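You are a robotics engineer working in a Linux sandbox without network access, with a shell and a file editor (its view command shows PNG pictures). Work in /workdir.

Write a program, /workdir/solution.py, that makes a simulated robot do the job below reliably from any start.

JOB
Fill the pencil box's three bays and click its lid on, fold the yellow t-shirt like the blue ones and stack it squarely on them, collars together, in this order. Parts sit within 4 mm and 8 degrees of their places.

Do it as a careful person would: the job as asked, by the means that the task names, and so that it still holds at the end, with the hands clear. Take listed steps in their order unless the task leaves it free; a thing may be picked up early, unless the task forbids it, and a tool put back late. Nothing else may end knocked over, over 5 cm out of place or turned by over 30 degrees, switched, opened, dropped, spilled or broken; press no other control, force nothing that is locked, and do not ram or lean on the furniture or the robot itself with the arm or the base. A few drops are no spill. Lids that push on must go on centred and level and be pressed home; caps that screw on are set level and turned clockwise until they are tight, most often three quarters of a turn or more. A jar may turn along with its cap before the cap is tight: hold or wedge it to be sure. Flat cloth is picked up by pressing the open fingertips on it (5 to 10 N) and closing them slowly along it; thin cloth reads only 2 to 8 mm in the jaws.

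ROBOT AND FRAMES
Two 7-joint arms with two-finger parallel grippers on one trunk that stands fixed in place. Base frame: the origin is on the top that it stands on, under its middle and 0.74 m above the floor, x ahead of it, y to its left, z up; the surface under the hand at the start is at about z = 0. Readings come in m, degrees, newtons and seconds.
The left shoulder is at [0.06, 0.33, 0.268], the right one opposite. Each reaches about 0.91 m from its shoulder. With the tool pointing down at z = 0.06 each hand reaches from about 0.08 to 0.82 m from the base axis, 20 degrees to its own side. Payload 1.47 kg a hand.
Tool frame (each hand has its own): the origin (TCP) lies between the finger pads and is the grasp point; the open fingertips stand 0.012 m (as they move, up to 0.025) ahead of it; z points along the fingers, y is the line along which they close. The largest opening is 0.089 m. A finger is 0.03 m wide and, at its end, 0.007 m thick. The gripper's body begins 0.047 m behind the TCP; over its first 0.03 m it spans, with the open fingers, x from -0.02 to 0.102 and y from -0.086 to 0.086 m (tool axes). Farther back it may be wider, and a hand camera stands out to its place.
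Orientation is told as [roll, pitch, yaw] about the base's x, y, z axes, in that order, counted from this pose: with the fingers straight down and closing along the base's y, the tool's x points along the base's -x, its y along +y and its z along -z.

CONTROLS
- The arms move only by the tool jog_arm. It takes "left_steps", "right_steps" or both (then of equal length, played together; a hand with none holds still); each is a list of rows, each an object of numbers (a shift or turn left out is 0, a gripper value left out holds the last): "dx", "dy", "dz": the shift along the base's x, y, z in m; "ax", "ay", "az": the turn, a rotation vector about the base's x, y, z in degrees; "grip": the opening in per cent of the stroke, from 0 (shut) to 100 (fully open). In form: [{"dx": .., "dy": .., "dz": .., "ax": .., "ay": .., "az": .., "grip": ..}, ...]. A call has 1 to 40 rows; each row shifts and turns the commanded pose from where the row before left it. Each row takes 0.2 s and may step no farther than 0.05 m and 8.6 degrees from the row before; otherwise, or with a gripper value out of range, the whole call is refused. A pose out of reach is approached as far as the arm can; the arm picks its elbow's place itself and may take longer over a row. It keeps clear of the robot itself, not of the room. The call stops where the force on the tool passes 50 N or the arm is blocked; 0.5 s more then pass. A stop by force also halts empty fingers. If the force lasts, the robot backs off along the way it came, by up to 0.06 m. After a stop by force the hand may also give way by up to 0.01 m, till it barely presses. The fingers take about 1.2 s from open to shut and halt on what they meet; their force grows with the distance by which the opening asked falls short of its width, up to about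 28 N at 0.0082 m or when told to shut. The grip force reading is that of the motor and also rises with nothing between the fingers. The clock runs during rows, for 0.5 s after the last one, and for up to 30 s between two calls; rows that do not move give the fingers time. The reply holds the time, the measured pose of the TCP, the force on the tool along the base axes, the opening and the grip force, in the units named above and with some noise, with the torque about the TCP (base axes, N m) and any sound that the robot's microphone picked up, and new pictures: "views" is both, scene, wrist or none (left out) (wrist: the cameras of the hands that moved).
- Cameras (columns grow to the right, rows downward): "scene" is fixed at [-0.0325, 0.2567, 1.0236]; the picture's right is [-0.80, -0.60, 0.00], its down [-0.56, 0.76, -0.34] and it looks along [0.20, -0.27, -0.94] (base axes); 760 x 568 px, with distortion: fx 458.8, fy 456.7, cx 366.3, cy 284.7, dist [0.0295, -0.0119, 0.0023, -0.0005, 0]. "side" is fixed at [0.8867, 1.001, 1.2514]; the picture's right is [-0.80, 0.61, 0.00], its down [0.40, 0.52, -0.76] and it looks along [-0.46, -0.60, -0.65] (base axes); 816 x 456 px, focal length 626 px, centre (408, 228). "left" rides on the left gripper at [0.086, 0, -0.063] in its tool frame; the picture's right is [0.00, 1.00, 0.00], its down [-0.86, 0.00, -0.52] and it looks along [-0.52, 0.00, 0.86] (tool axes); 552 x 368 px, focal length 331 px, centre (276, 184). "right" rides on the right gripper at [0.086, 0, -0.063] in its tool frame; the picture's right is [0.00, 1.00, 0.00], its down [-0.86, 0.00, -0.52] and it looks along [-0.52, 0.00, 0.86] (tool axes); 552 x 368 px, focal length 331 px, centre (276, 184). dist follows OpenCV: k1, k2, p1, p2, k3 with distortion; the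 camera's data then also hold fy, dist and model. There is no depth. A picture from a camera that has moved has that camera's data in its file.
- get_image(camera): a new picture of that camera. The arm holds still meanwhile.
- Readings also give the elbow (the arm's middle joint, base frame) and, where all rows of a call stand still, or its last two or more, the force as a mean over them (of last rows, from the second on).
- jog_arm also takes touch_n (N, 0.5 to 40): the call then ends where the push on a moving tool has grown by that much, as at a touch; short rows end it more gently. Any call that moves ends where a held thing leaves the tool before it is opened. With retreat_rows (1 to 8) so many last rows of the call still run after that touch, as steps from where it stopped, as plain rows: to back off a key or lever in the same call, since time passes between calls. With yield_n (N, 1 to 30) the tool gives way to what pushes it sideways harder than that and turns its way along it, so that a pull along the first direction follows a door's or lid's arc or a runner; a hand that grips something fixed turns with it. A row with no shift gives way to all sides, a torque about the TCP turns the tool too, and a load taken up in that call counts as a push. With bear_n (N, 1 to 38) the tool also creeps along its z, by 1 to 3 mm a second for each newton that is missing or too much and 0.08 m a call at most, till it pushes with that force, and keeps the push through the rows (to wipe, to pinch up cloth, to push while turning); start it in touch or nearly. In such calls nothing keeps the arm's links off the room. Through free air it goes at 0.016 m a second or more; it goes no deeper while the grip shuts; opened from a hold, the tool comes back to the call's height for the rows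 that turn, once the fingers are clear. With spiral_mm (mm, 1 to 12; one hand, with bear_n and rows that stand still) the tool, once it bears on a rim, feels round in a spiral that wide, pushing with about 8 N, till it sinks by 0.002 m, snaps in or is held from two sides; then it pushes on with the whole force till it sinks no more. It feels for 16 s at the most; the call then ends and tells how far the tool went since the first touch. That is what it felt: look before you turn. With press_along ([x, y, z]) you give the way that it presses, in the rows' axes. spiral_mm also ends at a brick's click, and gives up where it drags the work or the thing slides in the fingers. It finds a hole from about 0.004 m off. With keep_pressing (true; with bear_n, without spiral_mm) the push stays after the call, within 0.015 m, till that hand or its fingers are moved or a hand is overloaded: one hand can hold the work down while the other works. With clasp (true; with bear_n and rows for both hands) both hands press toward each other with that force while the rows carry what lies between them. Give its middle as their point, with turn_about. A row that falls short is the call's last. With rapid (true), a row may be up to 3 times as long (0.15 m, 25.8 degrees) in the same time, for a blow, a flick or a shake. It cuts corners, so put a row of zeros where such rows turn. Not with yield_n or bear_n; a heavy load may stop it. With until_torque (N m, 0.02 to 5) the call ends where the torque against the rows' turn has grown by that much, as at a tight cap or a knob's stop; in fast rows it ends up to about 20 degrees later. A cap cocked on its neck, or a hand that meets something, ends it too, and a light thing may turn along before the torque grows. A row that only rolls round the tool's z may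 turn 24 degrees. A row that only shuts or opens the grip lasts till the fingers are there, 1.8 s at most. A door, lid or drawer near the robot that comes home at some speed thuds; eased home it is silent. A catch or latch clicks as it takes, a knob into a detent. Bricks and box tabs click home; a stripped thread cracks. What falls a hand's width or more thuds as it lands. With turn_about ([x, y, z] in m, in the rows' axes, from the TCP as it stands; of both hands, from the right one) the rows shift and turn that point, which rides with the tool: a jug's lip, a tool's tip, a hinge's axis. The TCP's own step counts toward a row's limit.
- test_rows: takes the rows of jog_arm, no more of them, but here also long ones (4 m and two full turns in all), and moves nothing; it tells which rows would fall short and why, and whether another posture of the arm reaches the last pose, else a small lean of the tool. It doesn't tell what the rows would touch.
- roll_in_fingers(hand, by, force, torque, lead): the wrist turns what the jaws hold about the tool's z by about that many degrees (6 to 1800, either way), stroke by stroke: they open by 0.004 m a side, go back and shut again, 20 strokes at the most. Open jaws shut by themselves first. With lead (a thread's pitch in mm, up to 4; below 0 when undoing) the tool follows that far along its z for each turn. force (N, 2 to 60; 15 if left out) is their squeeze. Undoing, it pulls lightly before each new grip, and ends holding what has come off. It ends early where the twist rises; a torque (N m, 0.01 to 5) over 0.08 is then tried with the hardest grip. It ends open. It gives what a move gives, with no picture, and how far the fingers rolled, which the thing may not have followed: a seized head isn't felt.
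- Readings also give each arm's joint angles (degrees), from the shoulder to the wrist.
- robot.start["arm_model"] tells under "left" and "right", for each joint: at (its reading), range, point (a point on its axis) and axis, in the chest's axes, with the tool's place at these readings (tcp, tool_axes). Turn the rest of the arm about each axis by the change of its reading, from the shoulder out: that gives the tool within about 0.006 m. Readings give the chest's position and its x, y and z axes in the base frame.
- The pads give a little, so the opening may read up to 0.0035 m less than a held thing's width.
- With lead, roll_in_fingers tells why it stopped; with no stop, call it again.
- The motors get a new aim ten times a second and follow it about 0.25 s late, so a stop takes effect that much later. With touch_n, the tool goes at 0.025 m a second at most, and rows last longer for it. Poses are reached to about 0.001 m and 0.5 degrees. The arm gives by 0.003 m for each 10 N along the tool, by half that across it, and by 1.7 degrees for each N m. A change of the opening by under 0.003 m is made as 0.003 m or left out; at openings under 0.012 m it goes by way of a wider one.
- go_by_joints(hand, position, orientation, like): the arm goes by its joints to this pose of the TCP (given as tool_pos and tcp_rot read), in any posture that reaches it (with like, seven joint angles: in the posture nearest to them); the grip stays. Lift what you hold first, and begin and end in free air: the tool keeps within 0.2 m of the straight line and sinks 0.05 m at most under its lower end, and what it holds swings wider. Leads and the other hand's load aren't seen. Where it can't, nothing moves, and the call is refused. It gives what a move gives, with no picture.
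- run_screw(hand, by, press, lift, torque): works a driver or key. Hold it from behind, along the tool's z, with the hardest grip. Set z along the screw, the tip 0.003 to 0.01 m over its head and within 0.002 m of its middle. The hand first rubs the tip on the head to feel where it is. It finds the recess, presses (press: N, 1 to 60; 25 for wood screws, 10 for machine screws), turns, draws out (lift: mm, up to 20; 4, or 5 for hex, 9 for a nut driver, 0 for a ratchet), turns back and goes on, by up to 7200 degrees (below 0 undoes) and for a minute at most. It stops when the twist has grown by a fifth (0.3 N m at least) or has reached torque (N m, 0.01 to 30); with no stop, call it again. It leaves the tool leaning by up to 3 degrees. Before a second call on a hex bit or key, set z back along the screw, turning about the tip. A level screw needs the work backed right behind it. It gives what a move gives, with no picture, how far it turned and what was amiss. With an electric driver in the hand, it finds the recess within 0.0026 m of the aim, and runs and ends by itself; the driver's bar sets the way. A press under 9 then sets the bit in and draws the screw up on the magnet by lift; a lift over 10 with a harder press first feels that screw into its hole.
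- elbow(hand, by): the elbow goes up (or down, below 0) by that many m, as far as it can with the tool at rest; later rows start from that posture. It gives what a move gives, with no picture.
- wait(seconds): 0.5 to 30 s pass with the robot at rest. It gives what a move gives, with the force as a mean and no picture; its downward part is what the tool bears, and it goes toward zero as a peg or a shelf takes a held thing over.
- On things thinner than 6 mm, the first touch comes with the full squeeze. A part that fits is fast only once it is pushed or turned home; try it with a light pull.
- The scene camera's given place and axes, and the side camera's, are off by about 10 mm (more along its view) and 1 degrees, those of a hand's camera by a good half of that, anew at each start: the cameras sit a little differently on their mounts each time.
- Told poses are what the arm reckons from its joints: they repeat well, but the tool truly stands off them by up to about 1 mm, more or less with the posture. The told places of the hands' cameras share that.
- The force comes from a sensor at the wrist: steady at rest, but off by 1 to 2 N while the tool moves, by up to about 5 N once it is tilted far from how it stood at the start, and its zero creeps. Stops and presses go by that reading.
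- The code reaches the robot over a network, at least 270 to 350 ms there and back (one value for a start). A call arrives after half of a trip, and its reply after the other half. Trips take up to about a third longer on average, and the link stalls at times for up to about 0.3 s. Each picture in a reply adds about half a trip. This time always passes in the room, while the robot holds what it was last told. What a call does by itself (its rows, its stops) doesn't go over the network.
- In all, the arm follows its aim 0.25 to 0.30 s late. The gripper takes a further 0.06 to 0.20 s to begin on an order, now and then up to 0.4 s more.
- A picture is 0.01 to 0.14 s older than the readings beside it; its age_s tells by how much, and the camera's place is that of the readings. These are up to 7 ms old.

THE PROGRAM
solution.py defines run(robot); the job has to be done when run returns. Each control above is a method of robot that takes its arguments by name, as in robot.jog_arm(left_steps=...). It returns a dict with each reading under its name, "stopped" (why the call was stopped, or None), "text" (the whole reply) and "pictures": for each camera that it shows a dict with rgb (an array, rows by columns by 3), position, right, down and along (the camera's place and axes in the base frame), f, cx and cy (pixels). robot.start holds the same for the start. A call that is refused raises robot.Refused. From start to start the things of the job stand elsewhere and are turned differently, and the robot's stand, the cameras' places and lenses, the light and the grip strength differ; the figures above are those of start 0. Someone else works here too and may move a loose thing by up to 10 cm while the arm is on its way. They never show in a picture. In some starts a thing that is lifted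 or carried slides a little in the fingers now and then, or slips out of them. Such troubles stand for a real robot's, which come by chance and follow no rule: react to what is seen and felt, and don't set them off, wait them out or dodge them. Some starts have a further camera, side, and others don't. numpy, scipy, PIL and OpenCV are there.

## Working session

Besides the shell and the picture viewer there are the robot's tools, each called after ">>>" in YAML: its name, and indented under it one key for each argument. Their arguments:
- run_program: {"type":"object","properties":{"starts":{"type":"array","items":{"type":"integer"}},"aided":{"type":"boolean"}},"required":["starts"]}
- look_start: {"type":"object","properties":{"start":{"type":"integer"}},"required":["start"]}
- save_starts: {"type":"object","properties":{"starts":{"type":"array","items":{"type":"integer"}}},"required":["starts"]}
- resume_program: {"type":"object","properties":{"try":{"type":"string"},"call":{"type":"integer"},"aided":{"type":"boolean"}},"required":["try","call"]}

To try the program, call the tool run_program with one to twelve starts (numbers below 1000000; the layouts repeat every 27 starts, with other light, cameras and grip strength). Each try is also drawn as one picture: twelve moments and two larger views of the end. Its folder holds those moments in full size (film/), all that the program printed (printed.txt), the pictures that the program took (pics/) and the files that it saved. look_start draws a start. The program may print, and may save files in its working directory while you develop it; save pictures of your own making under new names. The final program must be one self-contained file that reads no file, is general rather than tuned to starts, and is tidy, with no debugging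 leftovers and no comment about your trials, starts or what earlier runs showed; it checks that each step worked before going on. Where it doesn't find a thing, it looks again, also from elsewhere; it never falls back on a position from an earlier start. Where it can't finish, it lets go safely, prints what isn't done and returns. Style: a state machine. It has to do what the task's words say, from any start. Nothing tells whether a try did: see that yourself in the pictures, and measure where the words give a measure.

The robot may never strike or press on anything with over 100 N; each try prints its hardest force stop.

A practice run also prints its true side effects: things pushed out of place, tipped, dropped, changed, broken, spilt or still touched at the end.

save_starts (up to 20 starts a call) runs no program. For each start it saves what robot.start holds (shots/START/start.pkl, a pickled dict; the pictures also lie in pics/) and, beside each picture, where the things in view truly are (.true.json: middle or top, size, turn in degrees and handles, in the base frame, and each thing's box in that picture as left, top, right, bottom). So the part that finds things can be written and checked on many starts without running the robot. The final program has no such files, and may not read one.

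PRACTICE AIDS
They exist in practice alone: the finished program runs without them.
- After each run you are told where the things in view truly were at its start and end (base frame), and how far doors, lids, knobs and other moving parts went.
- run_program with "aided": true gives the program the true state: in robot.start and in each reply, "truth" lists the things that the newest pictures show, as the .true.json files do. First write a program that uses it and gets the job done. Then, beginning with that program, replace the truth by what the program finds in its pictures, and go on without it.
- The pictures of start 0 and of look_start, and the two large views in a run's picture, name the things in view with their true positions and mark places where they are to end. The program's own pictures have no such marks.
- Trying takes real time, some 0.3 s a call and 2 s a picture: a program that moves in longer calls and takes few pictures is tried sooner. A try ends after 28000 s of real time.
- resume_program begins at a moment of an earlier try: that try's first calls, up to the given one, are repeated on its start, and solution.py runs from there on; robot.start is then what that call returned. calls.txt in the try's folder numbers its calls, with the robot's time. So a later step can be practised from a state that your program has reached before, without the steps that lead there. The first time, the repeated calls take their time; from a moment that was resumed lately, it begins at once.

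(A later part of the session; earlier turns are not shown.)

```bash
cd /workdir; cat src/00_head.py src/05_things.py src/10_view.py
```

```text
"""Fill and close the pencil box, then fold the yellow t-shirt and stack it on the blue ones."""
from copy import copy
from functools import cached_property
from itertools import product

import cv2
import numpy as np
from scipy import ndimage, optimize
from scipy.spatial.transform import Rotation

HANDS = ("left", "right")
UP = np.array([0.0, 0.0, 1.0])


class Setback(Exception):
    """A step did not work out; the state machine decides what follows."""


class Refusal(Setback):
    """A move cannot be made, and nothing moved."""


# ---------------------------------------------------------------- geometry

def unit(v):
    v = np.asarray(v, float)
    return v / max(np.linalg.norm(v), 1e-12)


def heading(angle):
    return np.array([np.cos(angle), np.sin(angle)])


def angle_of(v):
    return float(np.arctan2(v[1], v[0]))


def wrap(angle, period=2 * np.pi):
    return (angle + period / 2) % period - period / 2


def turn2(angle):
    c, s = np.cos(angle), np.sin(angle)
    return np.array([[c, -s], [s, c]])


def turn3(vector):
    return Rotation.from_rotvec(vector).as_matrix()


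def at_height(xy, z):
    xy = np.asarray(xy, float)[..., :2]
    return np.concatenate([xy, np.broadcast_to(z, xy.shape[:-1])[..., None]], -1)


def tool_axes(camera_side, lean=(0.0, 0.0)):
    """Fingers down, the camera toward the angle camera_side, the fingertips tipped toward lean (radians)."""
    down = turn3(np.multiply.outer(camera_side, UP)) @ np.diag([1.0, -1.0, -1.0])
    return turn3(np.cross(at_height(lean, 0.0), UP)) @ down


def twist(start, end):
    """The rotation vector from one set of axes to another."""
    return Rotation.from_matrix(end @ np.swapaxes(start, -1, -2)).as_rotvec()


def steps_between(start, end, step, turn_step):
    shift = np.linalg.norm(end[0] - start[0], axis=-1).max()
    turn = np.linalg.norm(twist(start[1], end[1]), axis=-1).max()
    return int(max(1, np.ceil(shift / step), np.ceil(turn / turn_step)))


def between(start, end, count):
    """Evenly spaced poses after start, up to and including end."""
    turn = twist(start[1], end[1])
    return [(start[0] + (end[0] - start[0]) * f, turn3(turn * f) @ start[1]) for f in np.arange(1, count + 1) / count]


def segment_distance(points, a, b):
    a, b = np.asarray(a, float), np.asarray(b, float)
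    f = np.clip((points - a) @ (b - a) / max((b - a) @ (b - a), 1e-12), 0, 1)
    return np.linalg.norm(points - a - f[..., None] * (b - a), axis=-1)


class Place:
    """A position and a heading on the table."""

    def __init__(self, xy, angle):
        self.xy = np.array(xy[:2], float)
        self.angle = float(angle)

    def out(self, local):
        return self.xy + np.asarray(local, float) @ turn2(self.angle).T

    def into(self, points):
        return (np.asarray(points, float)[..., :2] - self.xy) @ turn2(self.angle)

    def __repr__(self):
        return "(%.4f, %.4f, %.1f deg)" % (*self.xy, np.degrees(wrap(self.angle)))



# ---------------------------------------------------------------- the things of the job

class Item:
    """A rigid thing: its size, the stretch along it that has its colour, the middles of its plain ends, and how it is held."""

    def __init__(self, name, colour, size, band, ends, grip_height):
        self.name, self.colour, self.band, self.ends, self.grip_height = name, colour, band, ends, grip_height
        self.length, self.width, self.height = size
        self.span, self.turn, self.most_lean = self.width, 0.0, np.radians(27)

    def awkward_grips(self):
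        """The same item as it may be held in a tight corner: low, with a steep lean, and also by its ends."""
        for span, turn in ((self.width, 0.0), (self.length, np.pi / 2)):
            if span < 0.08:
                twin = copy(self)
                twin.span, twin.turn, twin.most_lean, twin.grip_height = span, turn, np.radians(51), 0.003
                yield twin

    def footprint(self, place):
        return place.out(np.array([(-1, -1), (1, -1), (1, 1), (-1, 1)]) * [self.length / 2, self.width / 2])


ITEMS = [Item("eraser", "green", (0.042, 0.019, 0.016), (-0.012, 0.012), [-0.0165, 0.0165], 0.009),
         Item("glue stick", "glue", (0.075, 0.019, 0.019), (-0.0375, 0.0155), [0.027], 0.0062),
         Item("highlighter", "pink", (0.122, 0.019, 0.016), (-0.061, 0.0255), [0.044], 0.0098)]
LID = Item("lid", "teal", (0.141, 0.058, 0.026), (-0.0705, 0.0705), [], 0.011)
BOARD_SIZE, BOARD_HEIGHT = 0.17, 0.006

# The pencil box in its own frame: the height of its rims, and each bay as (least x, least y, greatest x, greatest y).
RIM_HEIGHT, FLOOR_HEIGHT = 0.014, 0.003
BOX_HALF = np.array([0.0675, 0.0262])
BAYS = {"highlighter": (-0.0628, 0.0016, 0.0628, 0.0224), "eraser": (0.0184, -0.0224, 0.0628, -0.0016),
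        "glue stick": (-0.0628, -0.0224, 0.0143, -0.0016)}


# ---------------------------------------------------------------- pictures

# The hand camera in the tool frame: its place, and its right, down and along axes as columns.
CAMERA_PLACE = np.array([0.087, 0.0, -0.0634])
CAMERA_AXES = np.array([[0.0, -0.855, -0.5187], [1.0, 0.0, 0.0], [0.0, -0.5187, 0.855]])

# Colours after white balance: least hue, greatest hue, least saturation.
COLOURS = {"pink": (300, 350, 0.25), "wood": (17, 35.5, 0.18), "shirt": (35.5, 52, 0.36), "glue": (42, 64, 0.42),
           "green": (110, 166, 0.25), "teal": (166, 206, 0.24), "blue": (210, 234, 0.42)}


def picture_margin(pixels):
    """How far pixels of a hand camera lie inside the picture and away from the open fingers."""
    across, row = np.abs(pixels[..., 0] - 276), pixels[..., 1]
    fingers = np.maximum(np.maximum(105 - across, 235 - row), across - 175 - (row - 235))
    return np.minimum(np.minimum(276 - across, 184 - np.abs(row - 184)), fingers)


class View:
    """A picture and the camera that took it. mounting corrects the camera's told turn and place."""

    def __init__(self, picture, mounting=np.zeros(6)):
        self.picture, self.rgb = picture, picture["rgb"]
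        told = np.array([picture["right"], picture["down"], picture["along"]], float).T
        self.axes = told @ turn3(mounting[:3])
        self.position = np.array(picture["position"]) + told @ mounting[3:]
        self.focal = np.array([picture["f"], picture.get("fy", picture["f"])])
        self.centre = np.array([picture["cx"], picture["cy"]]) - 0.5
        self.lens = np.array(picture.get("dist", np.zeros(5)), float)

    @cached_property
    def balanced(self):
        """The picture scaled so that the table is white."""
        colours = self.rgb[::4, ::4].reshape(-1, 3) + 1.0
        colours = colours[(colours.min(1) > 0.72 * colours.max(1)) & (colours.max(1) < 250)]
        colours = np.vstack([colours, [128, 128, 128]])
        white = np.median(colours[colours.sum(1) >= np.median(colours.sum(1))], 0)
        return (cv2.GaussianBlur(self.rgb.astype(np.float32), (0, 0), 0.7) / white).astype(np.float32)

    @cached_property
    def gray(self):
        return self.balanced.mean(2)

    def mask(self, colour):
        hue, saturation, value = cv2.split(cv2.cvtColor(self.balanced, cv2.COLOR_RGB2HSV))
        low, high, least = COLOURS[colour]
        return ((hue > low) & (hue < high) & (saturation > least) & (saturation * value > 0.075)).astype(np.float32)

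    def project(self, points):
        local = (np.asarray(points, float) - self.position) @ self.axes
        x, y = np.moveaxis(local[..., :2] / np.maximum(local[..., 2:], 1e-3), -1, 0)
        k1, k2, p1, p2, k3 = self.lens
        r2 = np.minimum(x * x + y * y, 1.5)
        gain = 1 + r2 * (k1 + r2 * (k2 + r2 * k3)) + np.clip(2 * (p1 * y + p2 * x), -0.1, 0.1)
        return np.stack([x * gain + p2 * r2, y * gain + p1 * r2], -1) * self.focal + self.centre

    def rays(self, pixels):
        flat = ((np.asarray(pixels, float) - self.centre) / self.focal).reshape(-1, 1, 2)
        flat = cv2.undistortPoints(flat, np.eye(3), self.lens).reshape(np.shape(pixels))
        return at_height(flat, 1.0) @ self.axes.T

    def on_plane(self, pixels, z=0.0):
        rays = self.rays(pixels)
        return (self.position + rays * (z - self.position[2]) / np.minimum(rays[..., 2:], -1e-3))[..., :2]

    def sample(self, image, points):
        """The image's values at a 2-D array of points in the room; zero outside the picture."""
        pixels = np.clip(self.project(points), -9, 9999).astype(np.float32)
        return cv2.remap(image, pixels[..., 0], pixels[..., 1], cv2.INTER_LINEAR)

    def blobs(self, colour, z, near=None, within=0.0, step=0.002, gap=0.006):
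        """Patches of a colour, as table points, biggest first; pieces closer than gap count as one."""
        points = grid_points(Place((0, 0), 0), 1.0, step) if near is None else grid_points(Place(near, 0), within, step)
        mask = self.sample(self.mask(colour), at_height(points, z)) > 0.5
        mask = cv2.morphologyEx(mask.astype(np.uint8), cv2.MORPH_OPEN, disc(0.0012 / step))
        count, labels = cv2.connectedComponents(cv2.dilate(mask, disc(gap / 2 / step)))
        labels *= mask
        sizes = np.bincount(labels.ravel(), minlength=count)[1:]
        return [points[labels == k + 1] for k in np.argsort(-sizes)[:6]]


def disc(radius):
    return cv2.getStructuringElement(cv2.MORPH_ELLIPSE, (2 * max(int(round(radius)), 1) + 1,) * 2)


def grid_points(place, half, step):
    """A grid of table points round a place: x runs along the columns and y along the rows."""
    x, y = (np.arange(-round(h / step), round(h / step) + 1) * step for h in np.broadcast_to(half, 2))
    return place.out(np.stack(np.meshgrid(x, y), -1))


def extents(points, angle, trim=0.5):
    """The middle and the size of the points' bounds along an angle; trim per cent at each side don't count."""
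    low, high = np.percentile(Place((0, 0), angle).into(points), [trim, 100 - trim], axis=0)
    return Place(turn2(angle) @ (low + high) / 2, angle), (high - low) / (1 - trim / 50)


def rectangle(points, trim=0.5):
    """The smallest rectangle round the points: its place, headed along its longer side, and its size."""
    few = points[::1 + len(points) // 4000]
    angles = np.radians(np.arange(0, 90, 3.0))
    for spread in (3, 0):
        best = min(angles, key=lambda a: extents(few, a, trim)[1].prod())
        angles = best + np.radians(np.linspace(-spread, spread, 25))
    size = extents(points, best, trim)[1]
    return extents(points, best + np.pi / 2 * (size[1] > size[0]), trim)
```

```bash
cd /workdir; cat src/20_arm.py
```

```text
# ---------------------------------------------------------------- arms

# The robot's own mast, as capsules (from, to, radius).
MAST = [((0, 0, 0.0), (0, 0, 0.02), 0.056), ((-0.085, 0, 0.09), (0.05, 0, 0.085), 0.036),
        ((0, 0, 0.085), (-0.156, 0, 0.70), 0.02), ((-0.156, 0, 0.70), (-0.156, 0, 0.85), 0.022),
        ((-0.125, 0, 0.79), (-0.125, 0, 0.81), 0.06)]
# The gripper, as balls in its tool frame (x, y, z, radius); the first two are the fingertips.
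GRIPPER = [(0, 0.02, 0.0, 0.02), (0, -0.02, 0.0, 0.02), (0, 0.04, -0.045, 0.028), (0, -0.04, -0.045, 0.028),
           (0, 0.055, -0.07, 0.028), (0, -0.055, -0.07, 0.028), (0, 0, -0.09, 0.05), (0, 0, -0.14, 0.05),
           (0.088, 0, -0.07, 0.024), (0.06, 0, -0.1, 0.018), (-0.05, 0, -0.11, 0.032)]
WIDE_OPEN = 0.0888


class Arm:
    """Kinematics of one arm; every method takes a batch of postures (radians)."""

    def __init__(self, model, chest):
        self.rest = np.radians(model["at"])
        self.low, self.high = np.radians(model["range"]).T
        self.points = np.array(model["point"]) + chest
        self.axes = np.array([unit(a) for a in model["axis"]])
        self.skews = np.cross(np.eye(3)[None], self.axes[:, None])
        self.tcp = np.array(model["tcp"]) + chest
        self.tool = Rotation.from_matrix(np.array(model["tool_axes"]).T).as_matrix()
        self.shoulder = self.points[0]
        self.links, self.centres, self.radii = self._balls()

    def _balls(self):
        shoulder, _, upper, elbow, wrist, _, flange = self.points
        a = self.axes
        knuckle = wrist + a[4] * ((elbow - wrist) @ a[4])
        head = flange + a[6] * ((wrist - flange) @ a[6])
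        balls = [(0, shoulder - UP * z, 0.058) for z in (0.07, 0.14, 0.21)] + [(0, shoulder - UP * 0.25, 0.07)]
        balls += [(1, shoulder + a[1] * s, 0.056) for s in (-0.03, 0.03, 0.065, -0.065)]
        balls += [(1, shoulder + (upper - shoulder) * f, r) for f, r in ((0.25, 0.085), (0.5, 0.06), (0.75, 0.058))]
        balls += [(2, elbow + a[3] * s, 0.052) for s in (-0.055, 0, 0.055)]
        balls += [(3, knuckle + (wrist - knuckle) * f, r)
                  for f, r in ((0.12, 0.075), (0.3, 0.055), (0.48, 0.048), (0.66, 0.048), (0.83, 0.05))]
        balls += [(4, wrist + a[5] * s, 0.048) for s in (-0.04, 0.04)]
        balls += [(5, head, 0.05), (5, (head + flange) / 2, 0.048)]
        balls += [(6, self.tcp + self.tool @ b[:3], b[3]) for b in GRIPPER[::-1]]
        return tuple(np.array(column) for column in zip(*balls))

    def frames(self, q):
        change = (q - self.rest)[..., None, None]
        turns = np.eye(3) + np.sin(change) * self.skews + (1 - np.cos(change)) * (self.skews @ self.skews)
        shifts = self.points - np.einsum("njab,jb->nja", turns, self.points)
        for j in range(1, 7):
            shifts[:, j] = shifts[:, j - 1] + np.einsum("nab,nb->na", turns[:, j - 1], shifts[:, j])
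            turns[:, j] = turns[:, j - 1] @ turns[:, j]
        return turns, shifts

    def pose(self, q):
        turns, shifts = self.frames(q)
        return turns[:, 6] @ self.tcp + shifts[:, 6], turns[:, 6] @ self.tool

    def balls(self, q):
        turns, shifts = self.frames(q)
        return np.einsum("nmab,mb->nma", turns[:, self.links], self.centres) + shifts[:, self.links]

    def solve(self, q, pose, rounds):
        """Least-motion steps toward a pose, as the robot takes them. Gives the postures and how far they miss."""
        for remaining in range(rounds, -1, -1):
            turns, shifts = self.frames(q)
            tcp = turns[:, 6] @ self.tcp + shifts[:, 6]
            error = np.hstack([pose[0] - tcp, twist(turns[:, 6] @ self.tool, pose[1]) * 0.3])
            miss = np.linalg.norm(error, axis=1)
            if not remaining or miss.max() < 2e-4:
                break
            spin = np.einsum("njab,jb->nja", turns, self.axes)
            lever = tcp[:, None] - np.einsum("njab,jb->nja", turns, self.points) - shifts
            jac = np.concatenate([np.cross(spin, lever), spin * 0.3], 2)
            gram = jac.transpose(0, 2, 1) @ jac + 5e-5 * np.eye(6)
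            step = (jac @ np.linalg.solve(gram, error[..., None]))[..., 0]
            step /= np.maximum(1, np.abs(step).max(1, keepdims=True) / 0.5)
            q = np.clip(q + step, self.low, self.high)
        return q, miss

    def spare(self, q):
        """Room to the nearest joint limit, or to a fully stretched elbow."""
        return np.minimum(np.minimum(q - self.low, self.high - q).min(-1), q[:, 3] - np.radians(30))

    def slouch(self, q):
        """How far the elbow hangs under the height at which the robot likes to keep it."""
        turns, shifts = self.frames(q)
        return np.maximum(self.shoulder[2] + 0.22 - (turns[:, 2] @ self.points[3] + shifts[:, 2])[:, 2], 0)

    def postures(self, pose, near, wild=0):
        """Postures that reach a batch of poses, and which pose each one reaches; wild adds so many random guesses."""
        position, axes = pose
        sense = self.axes[0, 2]
        wrist = position - axes[:, :, 2] * 0.25 - self.shoulder
        aim = sense * np.arctan2(wrist[:, 1], wrist[:, 0])
        side = np.arctan2(axes[:, 1, 0] + axes[:, 0, 1], axes[:, 0, 0] - axes[:, 1, 1])
        stretch = np.linalg.norm(wrist, axis=1)
        guesses = np.tile(near, (12, len(position), 1))
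        for guess, swing in zip(guesses, np.radians([0, 20, -20, 50, -50, 90, -90, 130, -130, 165, -165])):
            guess[:] = [0, 0, swing, 0, 0, 1.2, 0]
            guess[:, 0], guess[:, 6] = wrap(aim - swing), wrap(aim - sense * side)
            guess[:, 1], guess[:, 3] = (3 * stretch - 1.4) * np.cos(swing), 3.1 - 2.6 * stretch
        guesses = np.concatenate([guesses, np.random.default_rng(0).uniform(self.low, self.high, (wild, len(position), 7))])
        which = np.tile(np.arange(len(position)), len(guesses))
        q = np.clip(guesses.reshape(-1, 7), self.low + 0.1, self.high - 0.1)
        q, miss = self.solve(q, (position[which], axes[which]), 25 if wild else 12)
        return q[miss < 0.001], which[miss < 0.001]


class Plan:
    """Poses for one hand, the postures to begin them in, and the postures that the arm passes through."""

    def __init__(self, hand, poses, postures, cost):
        self.hand, self.poses, self.postures, self.cost = hand, poses, postures, cost


class Rig:
    """Moves the two arms along ways that keep them off the room, the mast and each other."""
    GAP = 0.012
    LIMIT_GAP = 0.06
    CEILING = 0.92

    def __init__(self, robot):
        self.robot = robot
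        self.now = dict(robot.start)
        chest = np.array(robot.start["chest position"])
        self.arms = {h: Arm(robot.start["arm_model"][h], chest) for h in HANDS}
        self.walls = []  # (inward normal, offset)
        self.heaps = {}  # capsules round things on the table that the arms pass over on their way
        self.cargo = 0.0  # how far a held thing stands out along the tool's x
        self.mountings = {}
        self.random = np.random.default_rng(0)

    # readings

    def call(self, control, **arguments):
        try:
            reply = getattr(self.robot, control)(**arguments)
        except self.robot.Refused as refusal:
            raise Refusal("%s was refused: %s" % (control, refusal)) from None
        self.now.update(reply)
        return reply

    def joints(self, hand):
        return np.radians(self.now[hand + "_joint angles"])

    def pose(self, hand):
        turn = Rotation.from_euler("xyz", self.now[hand + "_tcp_rot"], degrees=True).as_matrix()
        return np.array(self.now[hand + "_tool_pos"]), turn @ np.diag([-1.0, 1.0, -1.0])

    def width(self, hand):
        return self.now[hand + "_gripper_width"]

    def force(self, hand):
        return np.array(self.now[hand + "_wrist_force"])

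    def picture(self, camera):
        return View(self.call("get_image", camera=camera)["pictures"][camera], self.mountings.get(camera, np.zeros(6)))

    # planning

    def posts(self):
        """The mast and the arms' columns, as capsules."""
        return MAST + [(arm.shoulder * [1, 1, 0], arm.shoulder, 0.07) for arm in self.arms.values()]

    def clearance(self, hand, q, other):
        """The smallest gap round each posture, with the other arm in the posture `other` (None: ignore it)."""
        arm = self.arms[hand]
        moving = arm.links > 0
        balls, radii = arm.balls(q)[:, moving], arm.radii[moving]
        gap = np.minimum(balls[..., 2] + 0.015, self.CEILING - balls[..., 2])
        gap[:, -2:] = 1.0
        for normal, offset in self.walls:
            gap = np.minimum(gap, balls[..., :2] @ normal - offset)
        neighbour = self.arms[other_hand(hand)].shoulder
        for a, b, radius in MAST + [(neighbour * [1, 1, 0], neighbour, 0.06), (neighbour, neighbour + UP * 0.04, 0.1)]:
            gap = np.minimum(gap, segment_distance(balls, a, b) - radius)
        outer = arm.links[moving] > 3
        own = segment_distance(balls[:, outer], arm.shoulder * [1, 1, 0], arm.shoulder) - 0.07
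        gap[:, outer] = np.minimum(gap[:, outer], own)
        gap = (gap - radii).min(1)
        if self.cargo:
            tcp, axes = arm.pose(q)
            ends = tcp + axes[..., 2] * 0.02 + np.multiply.outer([self.cargo, -self.cargo], axes[..., 0])
            gap = np.min([gap] + [segment_distance(ends, a, b).min(0) - r + self.GAP for a, b, r in self.posts()], 0)
        return gap if other is None else np.minimum(gap, self.gap_between_arms(hand, q, other))

    def gap_between_arms(self, hand, q, other):
        arm, neighbour = self.arms[hand], self.arms[other_hand(hand)]
        ours, theirs = arm.balls(q), neighbour.balls(other[None])[0]
        apart = (ours ** 2).sum(-1)[..., None] + (theirs ** 2).sum(-1) - 2 * ours @ theirs.T
        return (np.sqrt(np.maximum(apart, 0)) - neighbour.radii - arm.radii[:, None]).min((1, 2))

    def risk(self, hand, q, other):
        """A cost for postures near obstacles or joint limits; infinite where they are too near."""
        gap, spare = self.clearance(hand, q, other), self.arms[hand].spare(q)
        cost = 2000 * np.maximum(0.04 - gap, 0) ** 2 + 10 * np.maximum(0.25 - spare, 0) ** 2
        return np.where((gap < self.GAP) | (spare < self.LIMIT_GAP), np.inf, cost)

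    def rehearse(self, hand, q, start, end, others):
        """Follow a batch of straight moves. Gives the last postures and the highest risk on the way."""
        arm = self.arms[hand]
        count = steps_between(start, end, 0.04, 0.3)
        q, worst = q.copy(), np.zeros(len(q))
        for k, pose in enumerate(between(start, end, count), 1):
            live = np.isfinite(worst)
            if not live.any():
                break
            after, miss = arm.solve(q[live], (pose[0][live], pose[1][live]), 3)
            other = None if others[0] is None else others[0] + (others[1] - others[0]) * k / count
            risk = self.risk(hand, after, other)
            risk[(miss > 0.0015) | (np.abs(after - q[live]).max(1) > 0.7)] = np.inf
            worst[live], q[live] = np.maximum(worst[live], risk), after
        return q, worst

    def plan(self, hand, first, stages=(), others=None, width=10, wild=0):
        """Beam search through choices of poses.

        first is (positions, axes, costs, tags); each stage maps a pose and its tag to further choices of that form.
        others holds the other arm's posture for each pose. Gives None if no chain of choices can be followed."""
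        others = others or [None] * (len(stages) + 1)
        q, which = self.arms[hand].postures(first[:2], self.joints(hand), wild)
        if not len(q):
            return None
        cost = (first[2][which] + self.risk(hand, q, others[0]) + 0.15 * np.abs(q[:, 4])
                + 0.04 * np.linalg.norm(q - self.joints(hand), axis=1) + 15 * self.arms[hand].slouch(q))
        beam = [(cost[k], [(first[0][which[k]], first[1][which[k]])], [q[k]], first[3][which[k]])
                for k in varied_best(cost, q, 3 * width)]
        for index, stage in enumerate(stages):
            if not beam:
                break
            choices = [stage(poses[-1], tag) for _, poses, _, tag in beam]
            parent = np.repeat(np.arange(len(beam)), [len(c[0]) for c in choices])
            positions, axes, cost, tags = (np.concatenate(column) for column in zip(*choices))
            start = tuple(np.array([entry[1][-1][k] for entry in beam])[parent] for k in (0, 1))
            q, risk = self.rehearse(hand, np.array([entry[2][-1] for entry in beam])[parent], start,
                                    (positions, axes), others[index:index + 2])
            cost = cost + risk + np.array([entry[0] for entry in beam])[parent]
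            beam = [(cost[k], beam[parent[k]][1] + [(positions[k], axes[k])], beam[parent[k]][2] + [q[k]], tags[k])
                    for k in varied_best(cost, q, width if len(cost) > len(beam) else len(beam))]
        return Plan(hand, beam[0][1], beam[0][2], beam[0][0]) if beam else None

    def headroom(self, hand, q, floor):
        """How far the moving parts stay over the floor height and off the heaps on the table."""
        arm = self.arms[hand]
        balls, radii = arm.balls(q)[:, arm.links > 1], arm.radii[arm.links > 1]
        gap = balls[..., 2] - floor
        for a, b, radius in self.heaps.values():
            gap = np.minimum(gap, segment_distance(balls, a, b) - radius)
        return (gap - radii).min(1)

    def gaps(self, hand, q, floor):
        other = self.joints(other_hand(hand))
        return np.array([self.clearance(hand, q, other).min(), self.headroom(hand, q, floor).min()])

    def open_way(self, hand, a, b, floor, gap):
        return (self.gaps(hand, np.linspace(a, b, int(np.abs(b - a).max() / 0.04) + 2), floor) > gap).all()

    def joint_route(self, hand, goal, floor):
        """Postures to pass through on the way to the goal: straight if possible, else by two random trees."""
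        arm, start = self.arms[hand], self.joints(hand)
        if self.gaps(hand, goal[None], floor)[0] < self.GAP / 2:
            raise Setback("the other arm is in the way of the %s one" % hand)
        gap = np.minimum([0.03, 0.01], self.gaps(hand, np.array([start, goal]), floor)) - 0.004
        if self.open_way(hand, start, goal, floor, gap):
            return [goal]
        trees = [([start], [-1]), ([goal], [-1])]
        for attempt in range(3000):
            aim = start + (goal - start) * self.random.random(7) + self.random.normal(0, 0.3 + attempt / 2000, 7)
            aim = np.clip(aim, arm.low + 0.1, arm.high - 0.1)
            for side in (attempt % 2, 1 - attempt % 2):
                nodes, parents = trees[side]
                nearest = int(np.argmin(np.linalg.norm((np.array(nodes) - aim)[:, :6], axis=1)))
                if side == attempt % 2:
                    aim = nodes[nearest] + (aim - nodes[nearest]) / max(1, np.linalg.norm(aim - nodes[nearest]) / 0.8)
                if arm.slouch(aim[None])[0] > attempt / 10000 or not self.open_way(hand, nodes[nearest], aim, floor, gap):
                    break
                nodes.append(aim)
                parents.append(nearest)
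            else:
                return self.shorten(hand, branch(*trees[0])[::-1] + branch(*trees[1])[1:], floor, gap)
        raise Setback("no free way for the %s arm" % hand)

    def shorten(self, hand, route, floor, gap):
        kept = [0]
        while kept[-1] < len(route) - 1:
            kept.append(next(k for k in range(len(route) - 1, kept[-1], -1)
                             if k == kept[-1] + 1 or self.open_way(hand, route[kept[-1]], route[k], floor, gap)))
        return [route[k] for k in kept[1:]]

    # moving

    def glide(self, hand, goal, floor):
        """Follow the tool's track of a straight joint move in rows, if that is clear and ends near the goal posture."""
        arm, start = self.arms[hand], self.joints(hand)
        line = np.linspace(start, goal, int(np.abs(goal - start).max() / 0.1) + 2)
        poses, postures = list(zip(*arm.pose(line[1:]))), [start]
        for pose in poses:
            q, miss = arm.solve(postures[-1][None], pose, 4)
            if miss[0] > 0.002 or abs(q[0, 5]) < 0.15:
                return False
            postures.append(q[0])
        needed = np.minimum([0.03, 0.01], self.gaps(hand, line, floor)) - 0.005
        if np.abs(postures[-1] - goal).max() > 0.2 or (self.gaps(hand, np.array(postures), floor) < needed).any():
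            return False
        unhindered(self.follow(hand, poses))
        return True

    def swing(self, hand, goal):
        """Go straight in joint space to the goal, or as far toward it as the robot accepts. Gives the posture aimed at."""
        arm, start = self.arms[hand], self.joints(hand)
        track, axes = arm.pose(np.linspace(start, goal, 12))
        if (segment_distance(track, track[0], track[-1]).max() < 0.17
                and track[:, 2].min() > min(track[0, 2], track[-1, 2]) - 0.04):
            angles = Rotation.from_matrix(axes[-1] @ np.diag([-1.0, 1.0, -1.0])).as_euler("xyz", degrees=True)
            try:
                unhindered(self.call("go_by_joints", hand=hand, position=track[-1].tolist(),
                                     orientation=angles.tolist(), like=np.degrees(goal).tolist()))
                return goal
            except Refusal:
                if np.abs(goal - start).max() < 0.5:
                    unhindered(self.follow(hand, [(track[k], axes[k]) for k in (5, 11)]))
                    return goal
        return self.swing(hand, (start + goal) / 2)

    def can_follow(self, plan):
        """Whether the arm stands at the beginning of a plan in a posture that leads through it."""
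        q = self.joints(plan.hand)[None]
        off = np.abs(q - plan.postures[0]).max()
        if off < 0.22:
            return True
        if np.linalg.norm(self.arms[plan.hand].pose(plan.postures[0][None])[0] - self.pose(plan.hand)[0]) > 0.015:
            return False
        for start, end in zip(plan.poses, plan.poses[1:]):
            q, risk = self.rehearse(plan.hand, q, *[(p[None], a[None]) for p, a in (start, end)], [None, None])
            if not np.isfinite(risk[0]):
                return False
        return True

    def travel(self, plan, floor=0.06):
        """Bring the hand through free air to the beginning of a plan."""
        hand, route = plan.hand, []
        for _ in range(14):
            route = route or self.joint_route(hand, plan.postures[0], floor)
            aim = route[0]
            if not (self.arms[hand].slouch(aim[None])[0] > 0 and self.glide(hand, aim, floor)):
                aim = self.swing(hand, aim)
            if aim is route[0]:
                route.pop(0)
            if not route and self.can_follow(plan):
                return
            if np.abs(self.joints(hand) - aim).max() > 0.22:
                route = []
        raise Setback("the %s arm did not come into its posture" % hand)

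    def stand_clear(self, hand, postures, sight=None):
        """If need be, take an arm away from these postures of the other arm, and out of a cone of sight.

        sight is (eye, target, radius at the target)."""
        arm = self.arms[hand]

        def room(q):
            gap = np.min([self.gap_between_arms(hand, q, posture) for posture in postures], 0)
            if sight is not None:
                eye, target, radius = sight
                balls = arm.balls(q)[:, arm.links > 1]
                spread = radius * np.clip((eye[2] - balls[..., 2]) / eye[2], 0, 1)
                gap = np.minimum(gap, (segment_distance(balls, eye, target) - spread).min(1))
            return gap

        if room(self.joints(hand)[None])[0] > 0.05:
            return
        bearing, distance, height = (g.ravel() for g in np.meshgrid(np.radians(np.arange(0, 360, 20)),
                                                                    [0.22, 0.33, 0.45], [0.2, 0.35]))
        now = self.pose(hand)
        sides = bearing + angle_of(now[1][:, 0]) - angle_of(now[0] - arm.shoulder)
        spots = at_height(arm.shoulder[:2] + (heading(bearing) * distance).T, height)
        q, _ = arm.postures((spots, tool_axes(sides, np.zeros((len(sides), 2)))), self.joints(hand))
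        cost = (self.risk(hand, q, self.joints(other_hand(hand))) + 100 * np.maximum(0.08 - room(q), 0)
                + 100 * np.maximum(-self.headroom(hand, q, 0.1), 0) + np.linalg.norm(q - self.joints(hand), axis=1)
                + 30 * arm.slouch(q))
        self.travel(Plan(hand, [], [q[np.argmin(cost)]], 0))

    def rows(self, ways, step=0.045, starts=None):
        """Rows that take one or both hands through their poses in step with each other."""
        rows = {hand: [] for hand in ways}
        last = dict(starts or {hand: self.pose(hand) for hand in ways})
        for ends in zip(*ways.values()):
            count = max(steps_between(last[hand], end, step, np.radians(8.4)) for hand, end in zip(ways, ends))
            for hand, end in zip(ways, ends):
                row = np.r_[end[0] - last[hand][0], np.degrees(twist(last[hand][1], end[1]))] / count
                rows[hand] += [dict(zip(("dx", "dy", "dz", "ax", "ay", "az"), row.tolist())) for _ in range(count)]
                last[hand] = end
        return rows

    def jog(self, rows, most=40, **options):
        count = len(next(iter(rows.values())))
        for part in np.array_split(np.arange(count), np.ceil(count / most)):
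            reply = self.call("jog_arm", **{h + "_steps": r[part[0]:part[-1] + 1] for h, r in rows.items()}, **options)
            if reply["stopped"]:
                break
        return reply

    def follow(self, hand, poses, step=0.045, opening=None, **options):
        rows = self.rows({hand: poses}, step)
        if opening is not None:
            rows[hand][0].update(grip_row(opening))
        return self.jog(rows, **options)

    def shift(self, hand, offset, step=0.045, **options):
        position, axes = self.pose(hand)
        return self.follow(hand, [(position + offset, axes)], step, **options)

    def settle_on(self, hand, pose):
        """Go to a pose and take out what is left of the error."""
        for _ in range(3):
            unhindered(self.follow(hand, [pose]))
            position, axes = self.pose(hand)
            miss = np.linalg.norm(position - pose[0]) + 0.06 * np.linalg.norm(twist(axes, pose[1]))
            if miss < 0.0004:
                break
        if miss > 0.003:
            raise Setback("the %s hand does not reach its place" % hand)

    def grip(self, hand, opening):
        if abs(self.width(hand) - opening) > 0.003:
            self.jog({hand: [grip_row(opening)]})


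def other_hand(hand):
    return HANDS[1 - HANDS.index(hand)]


def grip_row(opening):
    return {"grip": float(np.clip(opening / WIDE_OPEN * 100, 0, 100))}


def unhindered(reply):
    if reply["stopped"]:
        raise Setback(reply["stopped"])
    return reply


def varied_best(cost, q, count):
    """Indices of the cheapest postures, leaving out near copies of cheaper ones."""
    kept = []
    for k in np.argsort(cost):
        if len(kept) == count or not np.isfinite(cost[k]):
            break
        if not kept or np.abs(q[kept] - q[k]).max(1).min() > 0.2 + 0.02 * len(kept):
            kept.append(k)
    return kept


def branch(nodes, parents):
    """The postures from the newest node of a tree back to its root."""
    route, index = [], len(nodes) - 1
    while index >= 0:
        route.append(nodes[index])
        index = parents[index]
    return route
```

```bash
cd /workdir; cat src/22_look.py src/25_stroke.py src/30_room.py src/50_shape.py src/55_folds.py
```

```text
# ---------------------------------------------------------------- looking

def ring(middle, radius, z=0.0):
    return at_height(middle + heading(np.radians(np.arange(0, 360, 45))).T * radius, z)


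def hidden_share(eyes, points, posts):
    """For each eye, the share of the points that the mast or an arm's column hides."""
    steps = np.linspace(0.02, 0.9, 24)[:, None, None, None]
    probes = points[None] + (eyes[:, None] - points[None]) * steps
    return np.any([(segment_distance(probes, a, b) < radius).any(0) for a, b, radius in posts], 0).mean(1)


def plan_look(rig, hand, points, distance, slant=(0.0, 0.0), side=None):
    """A pose from which the hand's camera sees the points, near the wished distance, slant and camera side."""
    middle = (points.min(0) + points.max(0)) / 2
    offsets = np.array([[0.0, 0.0]] + [heading(a) * size for size in (0.18, 0.4) for a in np.radians(np.arange(0, 360, 45))])
    ways = at_height(offsets + slant, 1.0)
    ways /= np.linalg.norm(ways, axis=1, keepdims=True)
    way_cost = 4 * (offsets ** 2).sum(1) + 10 * hidden_share(middle + ways * distance, points, rig.posts())
    way, scale, roll = (g.ravel() for g in np.meshgrid(np.arange(len(ways)), [1.0, 1.12, 0.9], np.radians(np.arange(0, 360, 30))))
    roll = roll + (side or 0.0)
    eyes = middle + ways[way] * distance * scale[:, None]
    axes = tool_axes(roll, -ways[way, :2]) @ turn3([0, np.radians(27), 0])
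    local = np.einsum("nab,nka->nkb", axes @ CAMERA_AXES, points[None] - eyes[:, None])
    margin = picture_margin(local[..., :2] / local[..., 2:] * 331 + [276, 184])
    cost = way_cost[way] + 2 * np.abs(scale - 1) + np.maximum(12 - margin, 0).max(1) / 12
    if side is not None:
        cost += np.abs(wrap(roll - side))
    best = None
    for batch in np.split(np.argsort(cost), [40, 140, 320]):
        plan = rig.plan(hand, (eyes[batch] - axes[batch] @ CAMERA_PLACE, axes[batch], cost[batch], roll[batch]))
        best = plan if plan and not (best and best.cost < plan.cost) else best
        if best and best.cost < cost[batch[-1]] + 1.0:
            break
    return best


def look(rig, points, distance, hands=HANDS, **wishes):
    """Take a picture of the points with the hand that sees them best."""
    points = np.asarray(points, float)
    plans = [plan for plan in (plan_look(rig, hand, points, distance, **wishes) for hand in hands) if plan]
    if not plans:
        raise Refusal("no hand can look there")
    plan = min(plans, key=lambda p: p.cost)
    position, axes = plan.poses[0]
    middle = (points.min(0) + points.max(0)) / 2
    sight = position + axes @ CAMERA_PLACE, middle, np.linalg.norm(points - middle, axis=1).max() + 0.03
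    rig.stand_clear(other_hand(plan.hand), plan.postures, sight)
    rig.travel(plan)
    rig.jog({plan.hand: [grip_row(WIDE_OPEN)]})
    return rig.picture(plan.hand)


# ---------------------------------------------------------------- ways for a hand that works on cloth

TIP = 0.024  # how far nearly shut fingertips stand ahead of the TCP
UPRIGHT = np.zeros(2)


def tip_pose(point, side, lean):
    """The pose that puts the lowest corner of the fingertips on a point."""
    axes = tool_axes(side, lean)
    corner = -0.013 * np.clip(axes[..., 2, 0] / 0.2, -1, 1)[..., None] * axes[..., 0]
    return point - axes[..., 2] * TIP - corner, axes


def tip_height(pose):
    position, axes = pose
    return position[2] + axes[2, 2] * (TIP + 0.001) - 0.014 * abs(axes[2, 0])


def shifted(offset):
    return lambda pose, tag: ((pose[0] + offset)[None], pose[1][None], np.zeros(1), tag[None])


def withdrawn(pose, tag):
    """A stage that draws the fingers out of the cloth, backward and up."""
    return shifted(UP * 0.045 - pose[1][:, 2] * 0.03)(pose, tag)


def carried(point, turn, wish, shoulder):
    """A stage that takes the fingertips to a point, turned since the pinch, leaning as wished or as reach demands.

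    With no wish, both fingertips stay level."""
    outward = angle_of(point - shoulder)
    spread = [heading(outward + a) * np.radians(size) for size, angles in
              ((0, [0]), (18, np.arange(6) * 1.047), (33, np.arange(8) * 0.785), (47, [0, 0.6, -0.6, 1.3, -1.3]),
               (62, [0, 0.5, -0.5]), (78, [0, 0.35, -0.35])) for a in angles]

    def stage(pose, tag):
        if wish is None:
            leans = np.outer(np.radians([0, 15, -15, 30, -30]), heading(tag[0] + turn))
            cost = (leans ** 2).sum(1)
        else:
            leans = np.array(spread + [wish, tag[1:], (wish + tag[1:]) / 2])
            cost = ((leans - wish) ** 2).sum(1) * 0.6 + ((leans - tag[1:]) ** 2).sum(1) * 0.4
        near = np.linalg.norm(leans - tag[1:], axis=1) < 1.0
        sides = np.full(near.sum(), tag[0])
        return (*tip_pose(point, sides + turn, leans[near]), cost[near], np.column_stack([sides, leans[near]]))
    return stage


class Stroke:
    """Take hold of cloth at a point, with the fingers' flats along the angle ridge, and carry it through waypoints.

    A waypoint is (point, height, turn since the pinch, wished lean). slack is how far the fingers may be turned from
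    the ridge; lean is wished all the way, on top of the waypoints' own. The poses of a plan are: over the cloth,
    on it, just lifted, one for each waypoint, and withdrawn."""

    def __init__(self, point, ridge, waypoints, slack=0.3, lean=UPRIGHT, height=0.0, hover=0.07):
        self.point, self.ridge, self.waypoints = point, ridge, waypoints
        self.slack, self.lean, self.height, self.hover = slack, lean, height, hover

    def plan(self, rig, hand, others=None, **effort):
        turns = np.linspace(-1, 1, 3 + 2 * int(self.slack / 0.45)) if self.slack else [0.0]
        turn, flip, tilt = (g.ravel() for g in np.meshgrid(turns, [0, np.pi], np.radians(np.arange(-48, 49, 12))))
        sides = self.ridge + turn * self.slack + flip
        leans = (heading(sides) * tilt).T
        cost = (0.3 + self.slack) * turn ** 2 + 3.0 * ((leans - self.lean) ** 2).sum(1)
        first = (*tip_pose(at_height(self.point, self.height + self.hover), sides, leans), cost, np.column_stack([sides, leans]))
        stages = [shifted(-UP * self.hover), shifted(UP * 0.012)]
        stages += [carried(at_height(point, height), turn, None if wish is None else wish + self.lean, rig.arms[hand].shoulder)
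                   for point, height, turn, wish in self.waypoints]
        return rig.plan(hand, first, stages + [withdrawn], others, **effort)


def plan_strokes(rig, strokes, hands=HANDS):
    """Plans for one stroke, or for two that are made together; the cheapest way to share them out is taken."""
    for effort in ({"width": 6}, {"width": 24, "wild": 10}):
        alone = {(k, hand): stroke.plan(rig, hand, **effort) for k, stroke in enumerate(strokes) for hand in hands}
        options = []
        for (k, hand), lead in alone.items():
            if lead and len(strokes) == 1:
                options.append([lead])
            elif lead and alone[1 - k, other_hand(hand)]:
                options.append([lead, strokes[1 - k].plan(rig, other_hand(hand), lead.postures, **effort)])
        options = [plans for plans in options if all(plans)]
        if options:
            return min(options, key=lambda plans: sum(plan.cost for plan in plans))
    raise Refusal("the hands cannot reach the shirt as it lies")


# ---------------------------------------------------------------- the room

# The top of the bench, anticlockwise, in a frame at its front left corner. Walls run along its back and left side.
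BENCH = np.array([(0, 0), (1.2, 0), (1.2, 0.8), (-0.165, 0.8), (-0.165, 0.15), (0, 0.15)])


def outline_points(corners, spacing):
    """Points along a closed anticlockwise outline, and the outward normal at each."""
    points, normals = [], []
    for a, b in zip(corners, np.roll(corners, -1, 0)):
        count = max(int(np.linalg.norm(b - a) / spacing), 1)
        points.append(a + np.outer((np.arange(count) + 0.5) / count, b - a))
        normals.append(np.tile(turn2(-np.pi / 2) @ unit(b - a), (count, 1)))
    return np.concatenate(points), np.concatenate(normals)


def find_board(view, near=None):
    """The board of the school things, headed toward the robot: the wooden square that the lid lies by."""
    if near is None:
        lids = [points for points in view.blobs("teal", 0.02, step=0.004) if 150 < len(points) < 1200]
        if not lids:
            return None
        near = lids[0].mean(0)
    points = grid_points(Place(near, 0), 0.3, 0.002)
    wood = view.sample(view.mask("wood"), at_height(points, BOARD_HEIGHT)) > 0.5
    wood = cv2.morphologyEx(wood.astype(np.uint8), cv2.MORPH_OPEN, disc(1))
    count, labels = cv2.connectedComponents(cv2.dilate(wood, disc(8)))
    if count < 2:
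        return None
    points = points[labels * wood == 1 + np.argmax(np.bincount((labels * wood).ravel())[1:])]
    place, size = rectangle(points, 0.2)
    if not (0.15 < size[0] < 0.2 and size[1] > 0.08):
        return None
    short = max(BOARD_SIZE - size[1], 0) / 2 * np.sign(place.into(near)[1])
    middle = place.out((0, short))
    return Place(middle, angle_of(-middle) + wrap(place.angle - angle_of(-middle), np.pi / 2))


def find_bench(views, guess):
    """The place near the guess at which the bench's outline lies on steps from bright to dark."""
    step, search = 0.004, 30
    points, normals = outline_points(BENCH, 0.012)
    middle = (BENCH.min(0) + BENCH.max(0)) / 2
    half = np.round(np.ptp(BENCH, axis=0) / 2 / step + search + 4) * step
    inside, outside = (np.round((points + normals * s - middle + half) / step).astype(int) for s in (-0.005, 0.005))
    best = (-np.inf, guess)
    for angle in guess.angle + np.radians(np.arange(-10, 10.1, 0.5)):
        frame = Place(guess.out(middle), angle)
        grid = at_height(grid_points(frame, half, step), 0.0)
        score = np.zeros((2 * search + 1,) * 2)
        for view in views:
            gray = view.sample(view.gray, grid)
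            gray = np.log(np.where(cv2.erode(gray, disc(1)) > 0, gray, np.nan))
            windows = np.lib.stride_tricks.sliding_window_view(gray, score.shape)
            bright, dark = (windows[at[:, 1] - search, at[:, 0] - search] for at in (inside, outside))
            score += np.nansum(np.clip(bright - dark, -0.1, 0.2), 0)
        row, column = np.unravel_index(np.argmax(score), score.shape)
        if score.max() > best[0]:
            best = score.max(), Place(frame.out((np.array([column, row]) - search) * step - middle), angle)
    return best[1]


# ---------------------------------------------------------------- seeing the shirts

# Half of the yellow shirt lying flat: x runs from the middle of the hem to the collar, y to the side.
HEM, ARMPIT, CUFF_LOW, CUFF, SHOULDER, COLLAR, NAPE = HALF_SHIRT = np.array(
    [(0, 0.157), (0.255, 0.157), (0.243, 0.198), (0.322, 0.254), (0.392, 0.135), (0.437, 0.052), (0.424, 0)])
SHIRT = np.vstack([HALF_SHIRT * [1, -1], HALF_SHIRT[-2::-1]])
PILE_SIZE, PILE_HEIGHT = np.array([0.229, 0.189]), 0.048


class Shape:
    """The outline of the yellow shirt on a level plane, as one picture shows it."""
    STEP = 0.0015

    def __init__(self, view, near, z=0.004):
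        grid = grid_points(Place(near, 0), 0.42, self.STEP)
        mask = (view.sample(view.mask("shirt"), at_height(grid, z)) > 0.5).astype(np.uint8)
        mask = cv2.morphologyEx(cv2.morphologyEx(mask, cv2.MORPH_OPEN, disc(2)), cv2.MORPH_CLOSE, disc(3))
        outlines = cv2.findContours(mask, cv2.RETR_EXTERNAL, cv2.CHAIN_APPROX_NONE)[0]
        outline = max(outlines, key=cv2.contourArea, default=None)
        if outline is None or cv2.contourArea(outline) * self.STEP ** 2 < 0.012:
            raise Setback("the yellow shirt is not in view")
        self.view, self.origin = view, grid[0, 0]
        self.mask = cv2.drawContours(0 * mask, [outline], 0, 1, -1)
        self.points = grid[self.mask > 0]
        self.edge = self.origin + outline[:, 0] * self.STEP
        self.middle, self.area = self.points.mean(0), len(self.points) * self.STEP ** 2

    def covers(self, points):
        cells = np.clip(np.round((points - self.origin) / self.STEP).astype(int), 0, len(self.mask) - 1)
        return self.mask[cells[..., 1], cells[..., 0]] > 0

    def tip(self, frame, direction, near=(0, 0), within=np.inf):
        """The farthest point of the outline along a direction, among those near a point; all in a frame."""
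        edge = frame.into(self.edge)
        return edge[np.argmax(edge @ direction - 100 * np.maximum(np.linalg.norm(edge - near, axis=1) - within, 0))]

    def corners(self, radius=0.022):
        """The outline's sharp points, each as a place that is headed into the cloth."""
        rim = heading(np.radians(np.arange(0, 360, 4))).T
        inside = np.mean([self.covers(self.edge[:, None] + rim * radius * f) for f in (0.5, 0.75, 1)], 0)
        share = ndimage.gaussian_filter1d(inside.mean(1), 1, mode="wrap")
        sharp = (share == ndimage.minimum_filter1d(share, 21, mode="wrap")) & (share < 0.38)
        return [Place(point, angle_of(weights @ rim)) for point, weights in zip(self.edge[sharp], inside[sharp])]


def find_pile(view, near, within):
    """The pile of blue shirts, headed toward its collars: the end whose corners slope away. None if it doesn't show whole."""
    for points in view.blobs("blue", PILE_HEIGHT - 0.006, near, within, 0.0015, 0.02)[:1]:
        place, size = rectangle(points, 0.3)
        if np.abs(size - PILE_SIZE).max() < 0.025:
            x, y = place.into(points).T
            in_corner = (np.abs(x) > size[0] / 2 - 0.025) & (np.abs(y) > size[1] / 2 - 0.03)
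            return Place(place.xy, place.angle + np.pi * (x[in_corner].sum() > 0))
    return None


# ---------------------------------------------------------------- the strokes that fold a shirt

PACKET = np.array([0.218, 0.182])  # the size that the shirt is folded to


def spreading(cuff, side, bed):
    """Lift a cuff's corner till the shirt hangs free, then lay the shirt down on the bed, hem first."""
    inward = bed.angle - side * np.pi / 2
    turn, start = wrap(inward - cuff.angle), cuff.out((0.019, 0))
    track = [(bed.out((x, side * 0.21)), z, turn, UPRIGHT) for x, z in ((0.035, 0.41), (0.08, 0.32), (0.2, 0.16), (0.325, 0.012))]
    return Stroke(start, cuff.angle + np.pi / 2, [((2 * start + track[0][0]) / 3, 0.28, turn / 2, UPRIGHT)] + track, 0.5, hover=0.12)


def arch(frame, start, end, rise, lean, last_height):
    """Waypoints that swing a point of the cloth over a fold line; the fingers come to point back at the fold."""
    start, end = frame.out([start, end])
    half = np.linalg.norm(start - end) / 2
    return [(start + (end - start) * f, 0.012 + (last_height - 0.012) * f + half * rise * h, 0.0, unit(start - end) * lean * f)
            for f, h in ((0.2, 0.65), (0.5, 1.0), (0.8, 0.6), (1.0, 0.0))]


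def side_fold(frame, points, line):
    return [Stroke(frame.out((x, y)), frame.angle, arch(frame, (x, y), (x, 2 * line + np.sign(line) * 0.012 - y), 0.75, 0.7, 0.012), 0.8)
            for x, y in points]


def half_fold(frame, points):
    return [Stroke(frame.out((x, y)), frame.angle + np.pi / 2, arch(frame, (x, y), (2 * PACKET[0] + 0.01 - x, y), 0.6, 0.6, 0.02),
                   lean=heading(frame.angle - np.sign(y) * np.pi / 2) * 0.35) for x, y in points]
```

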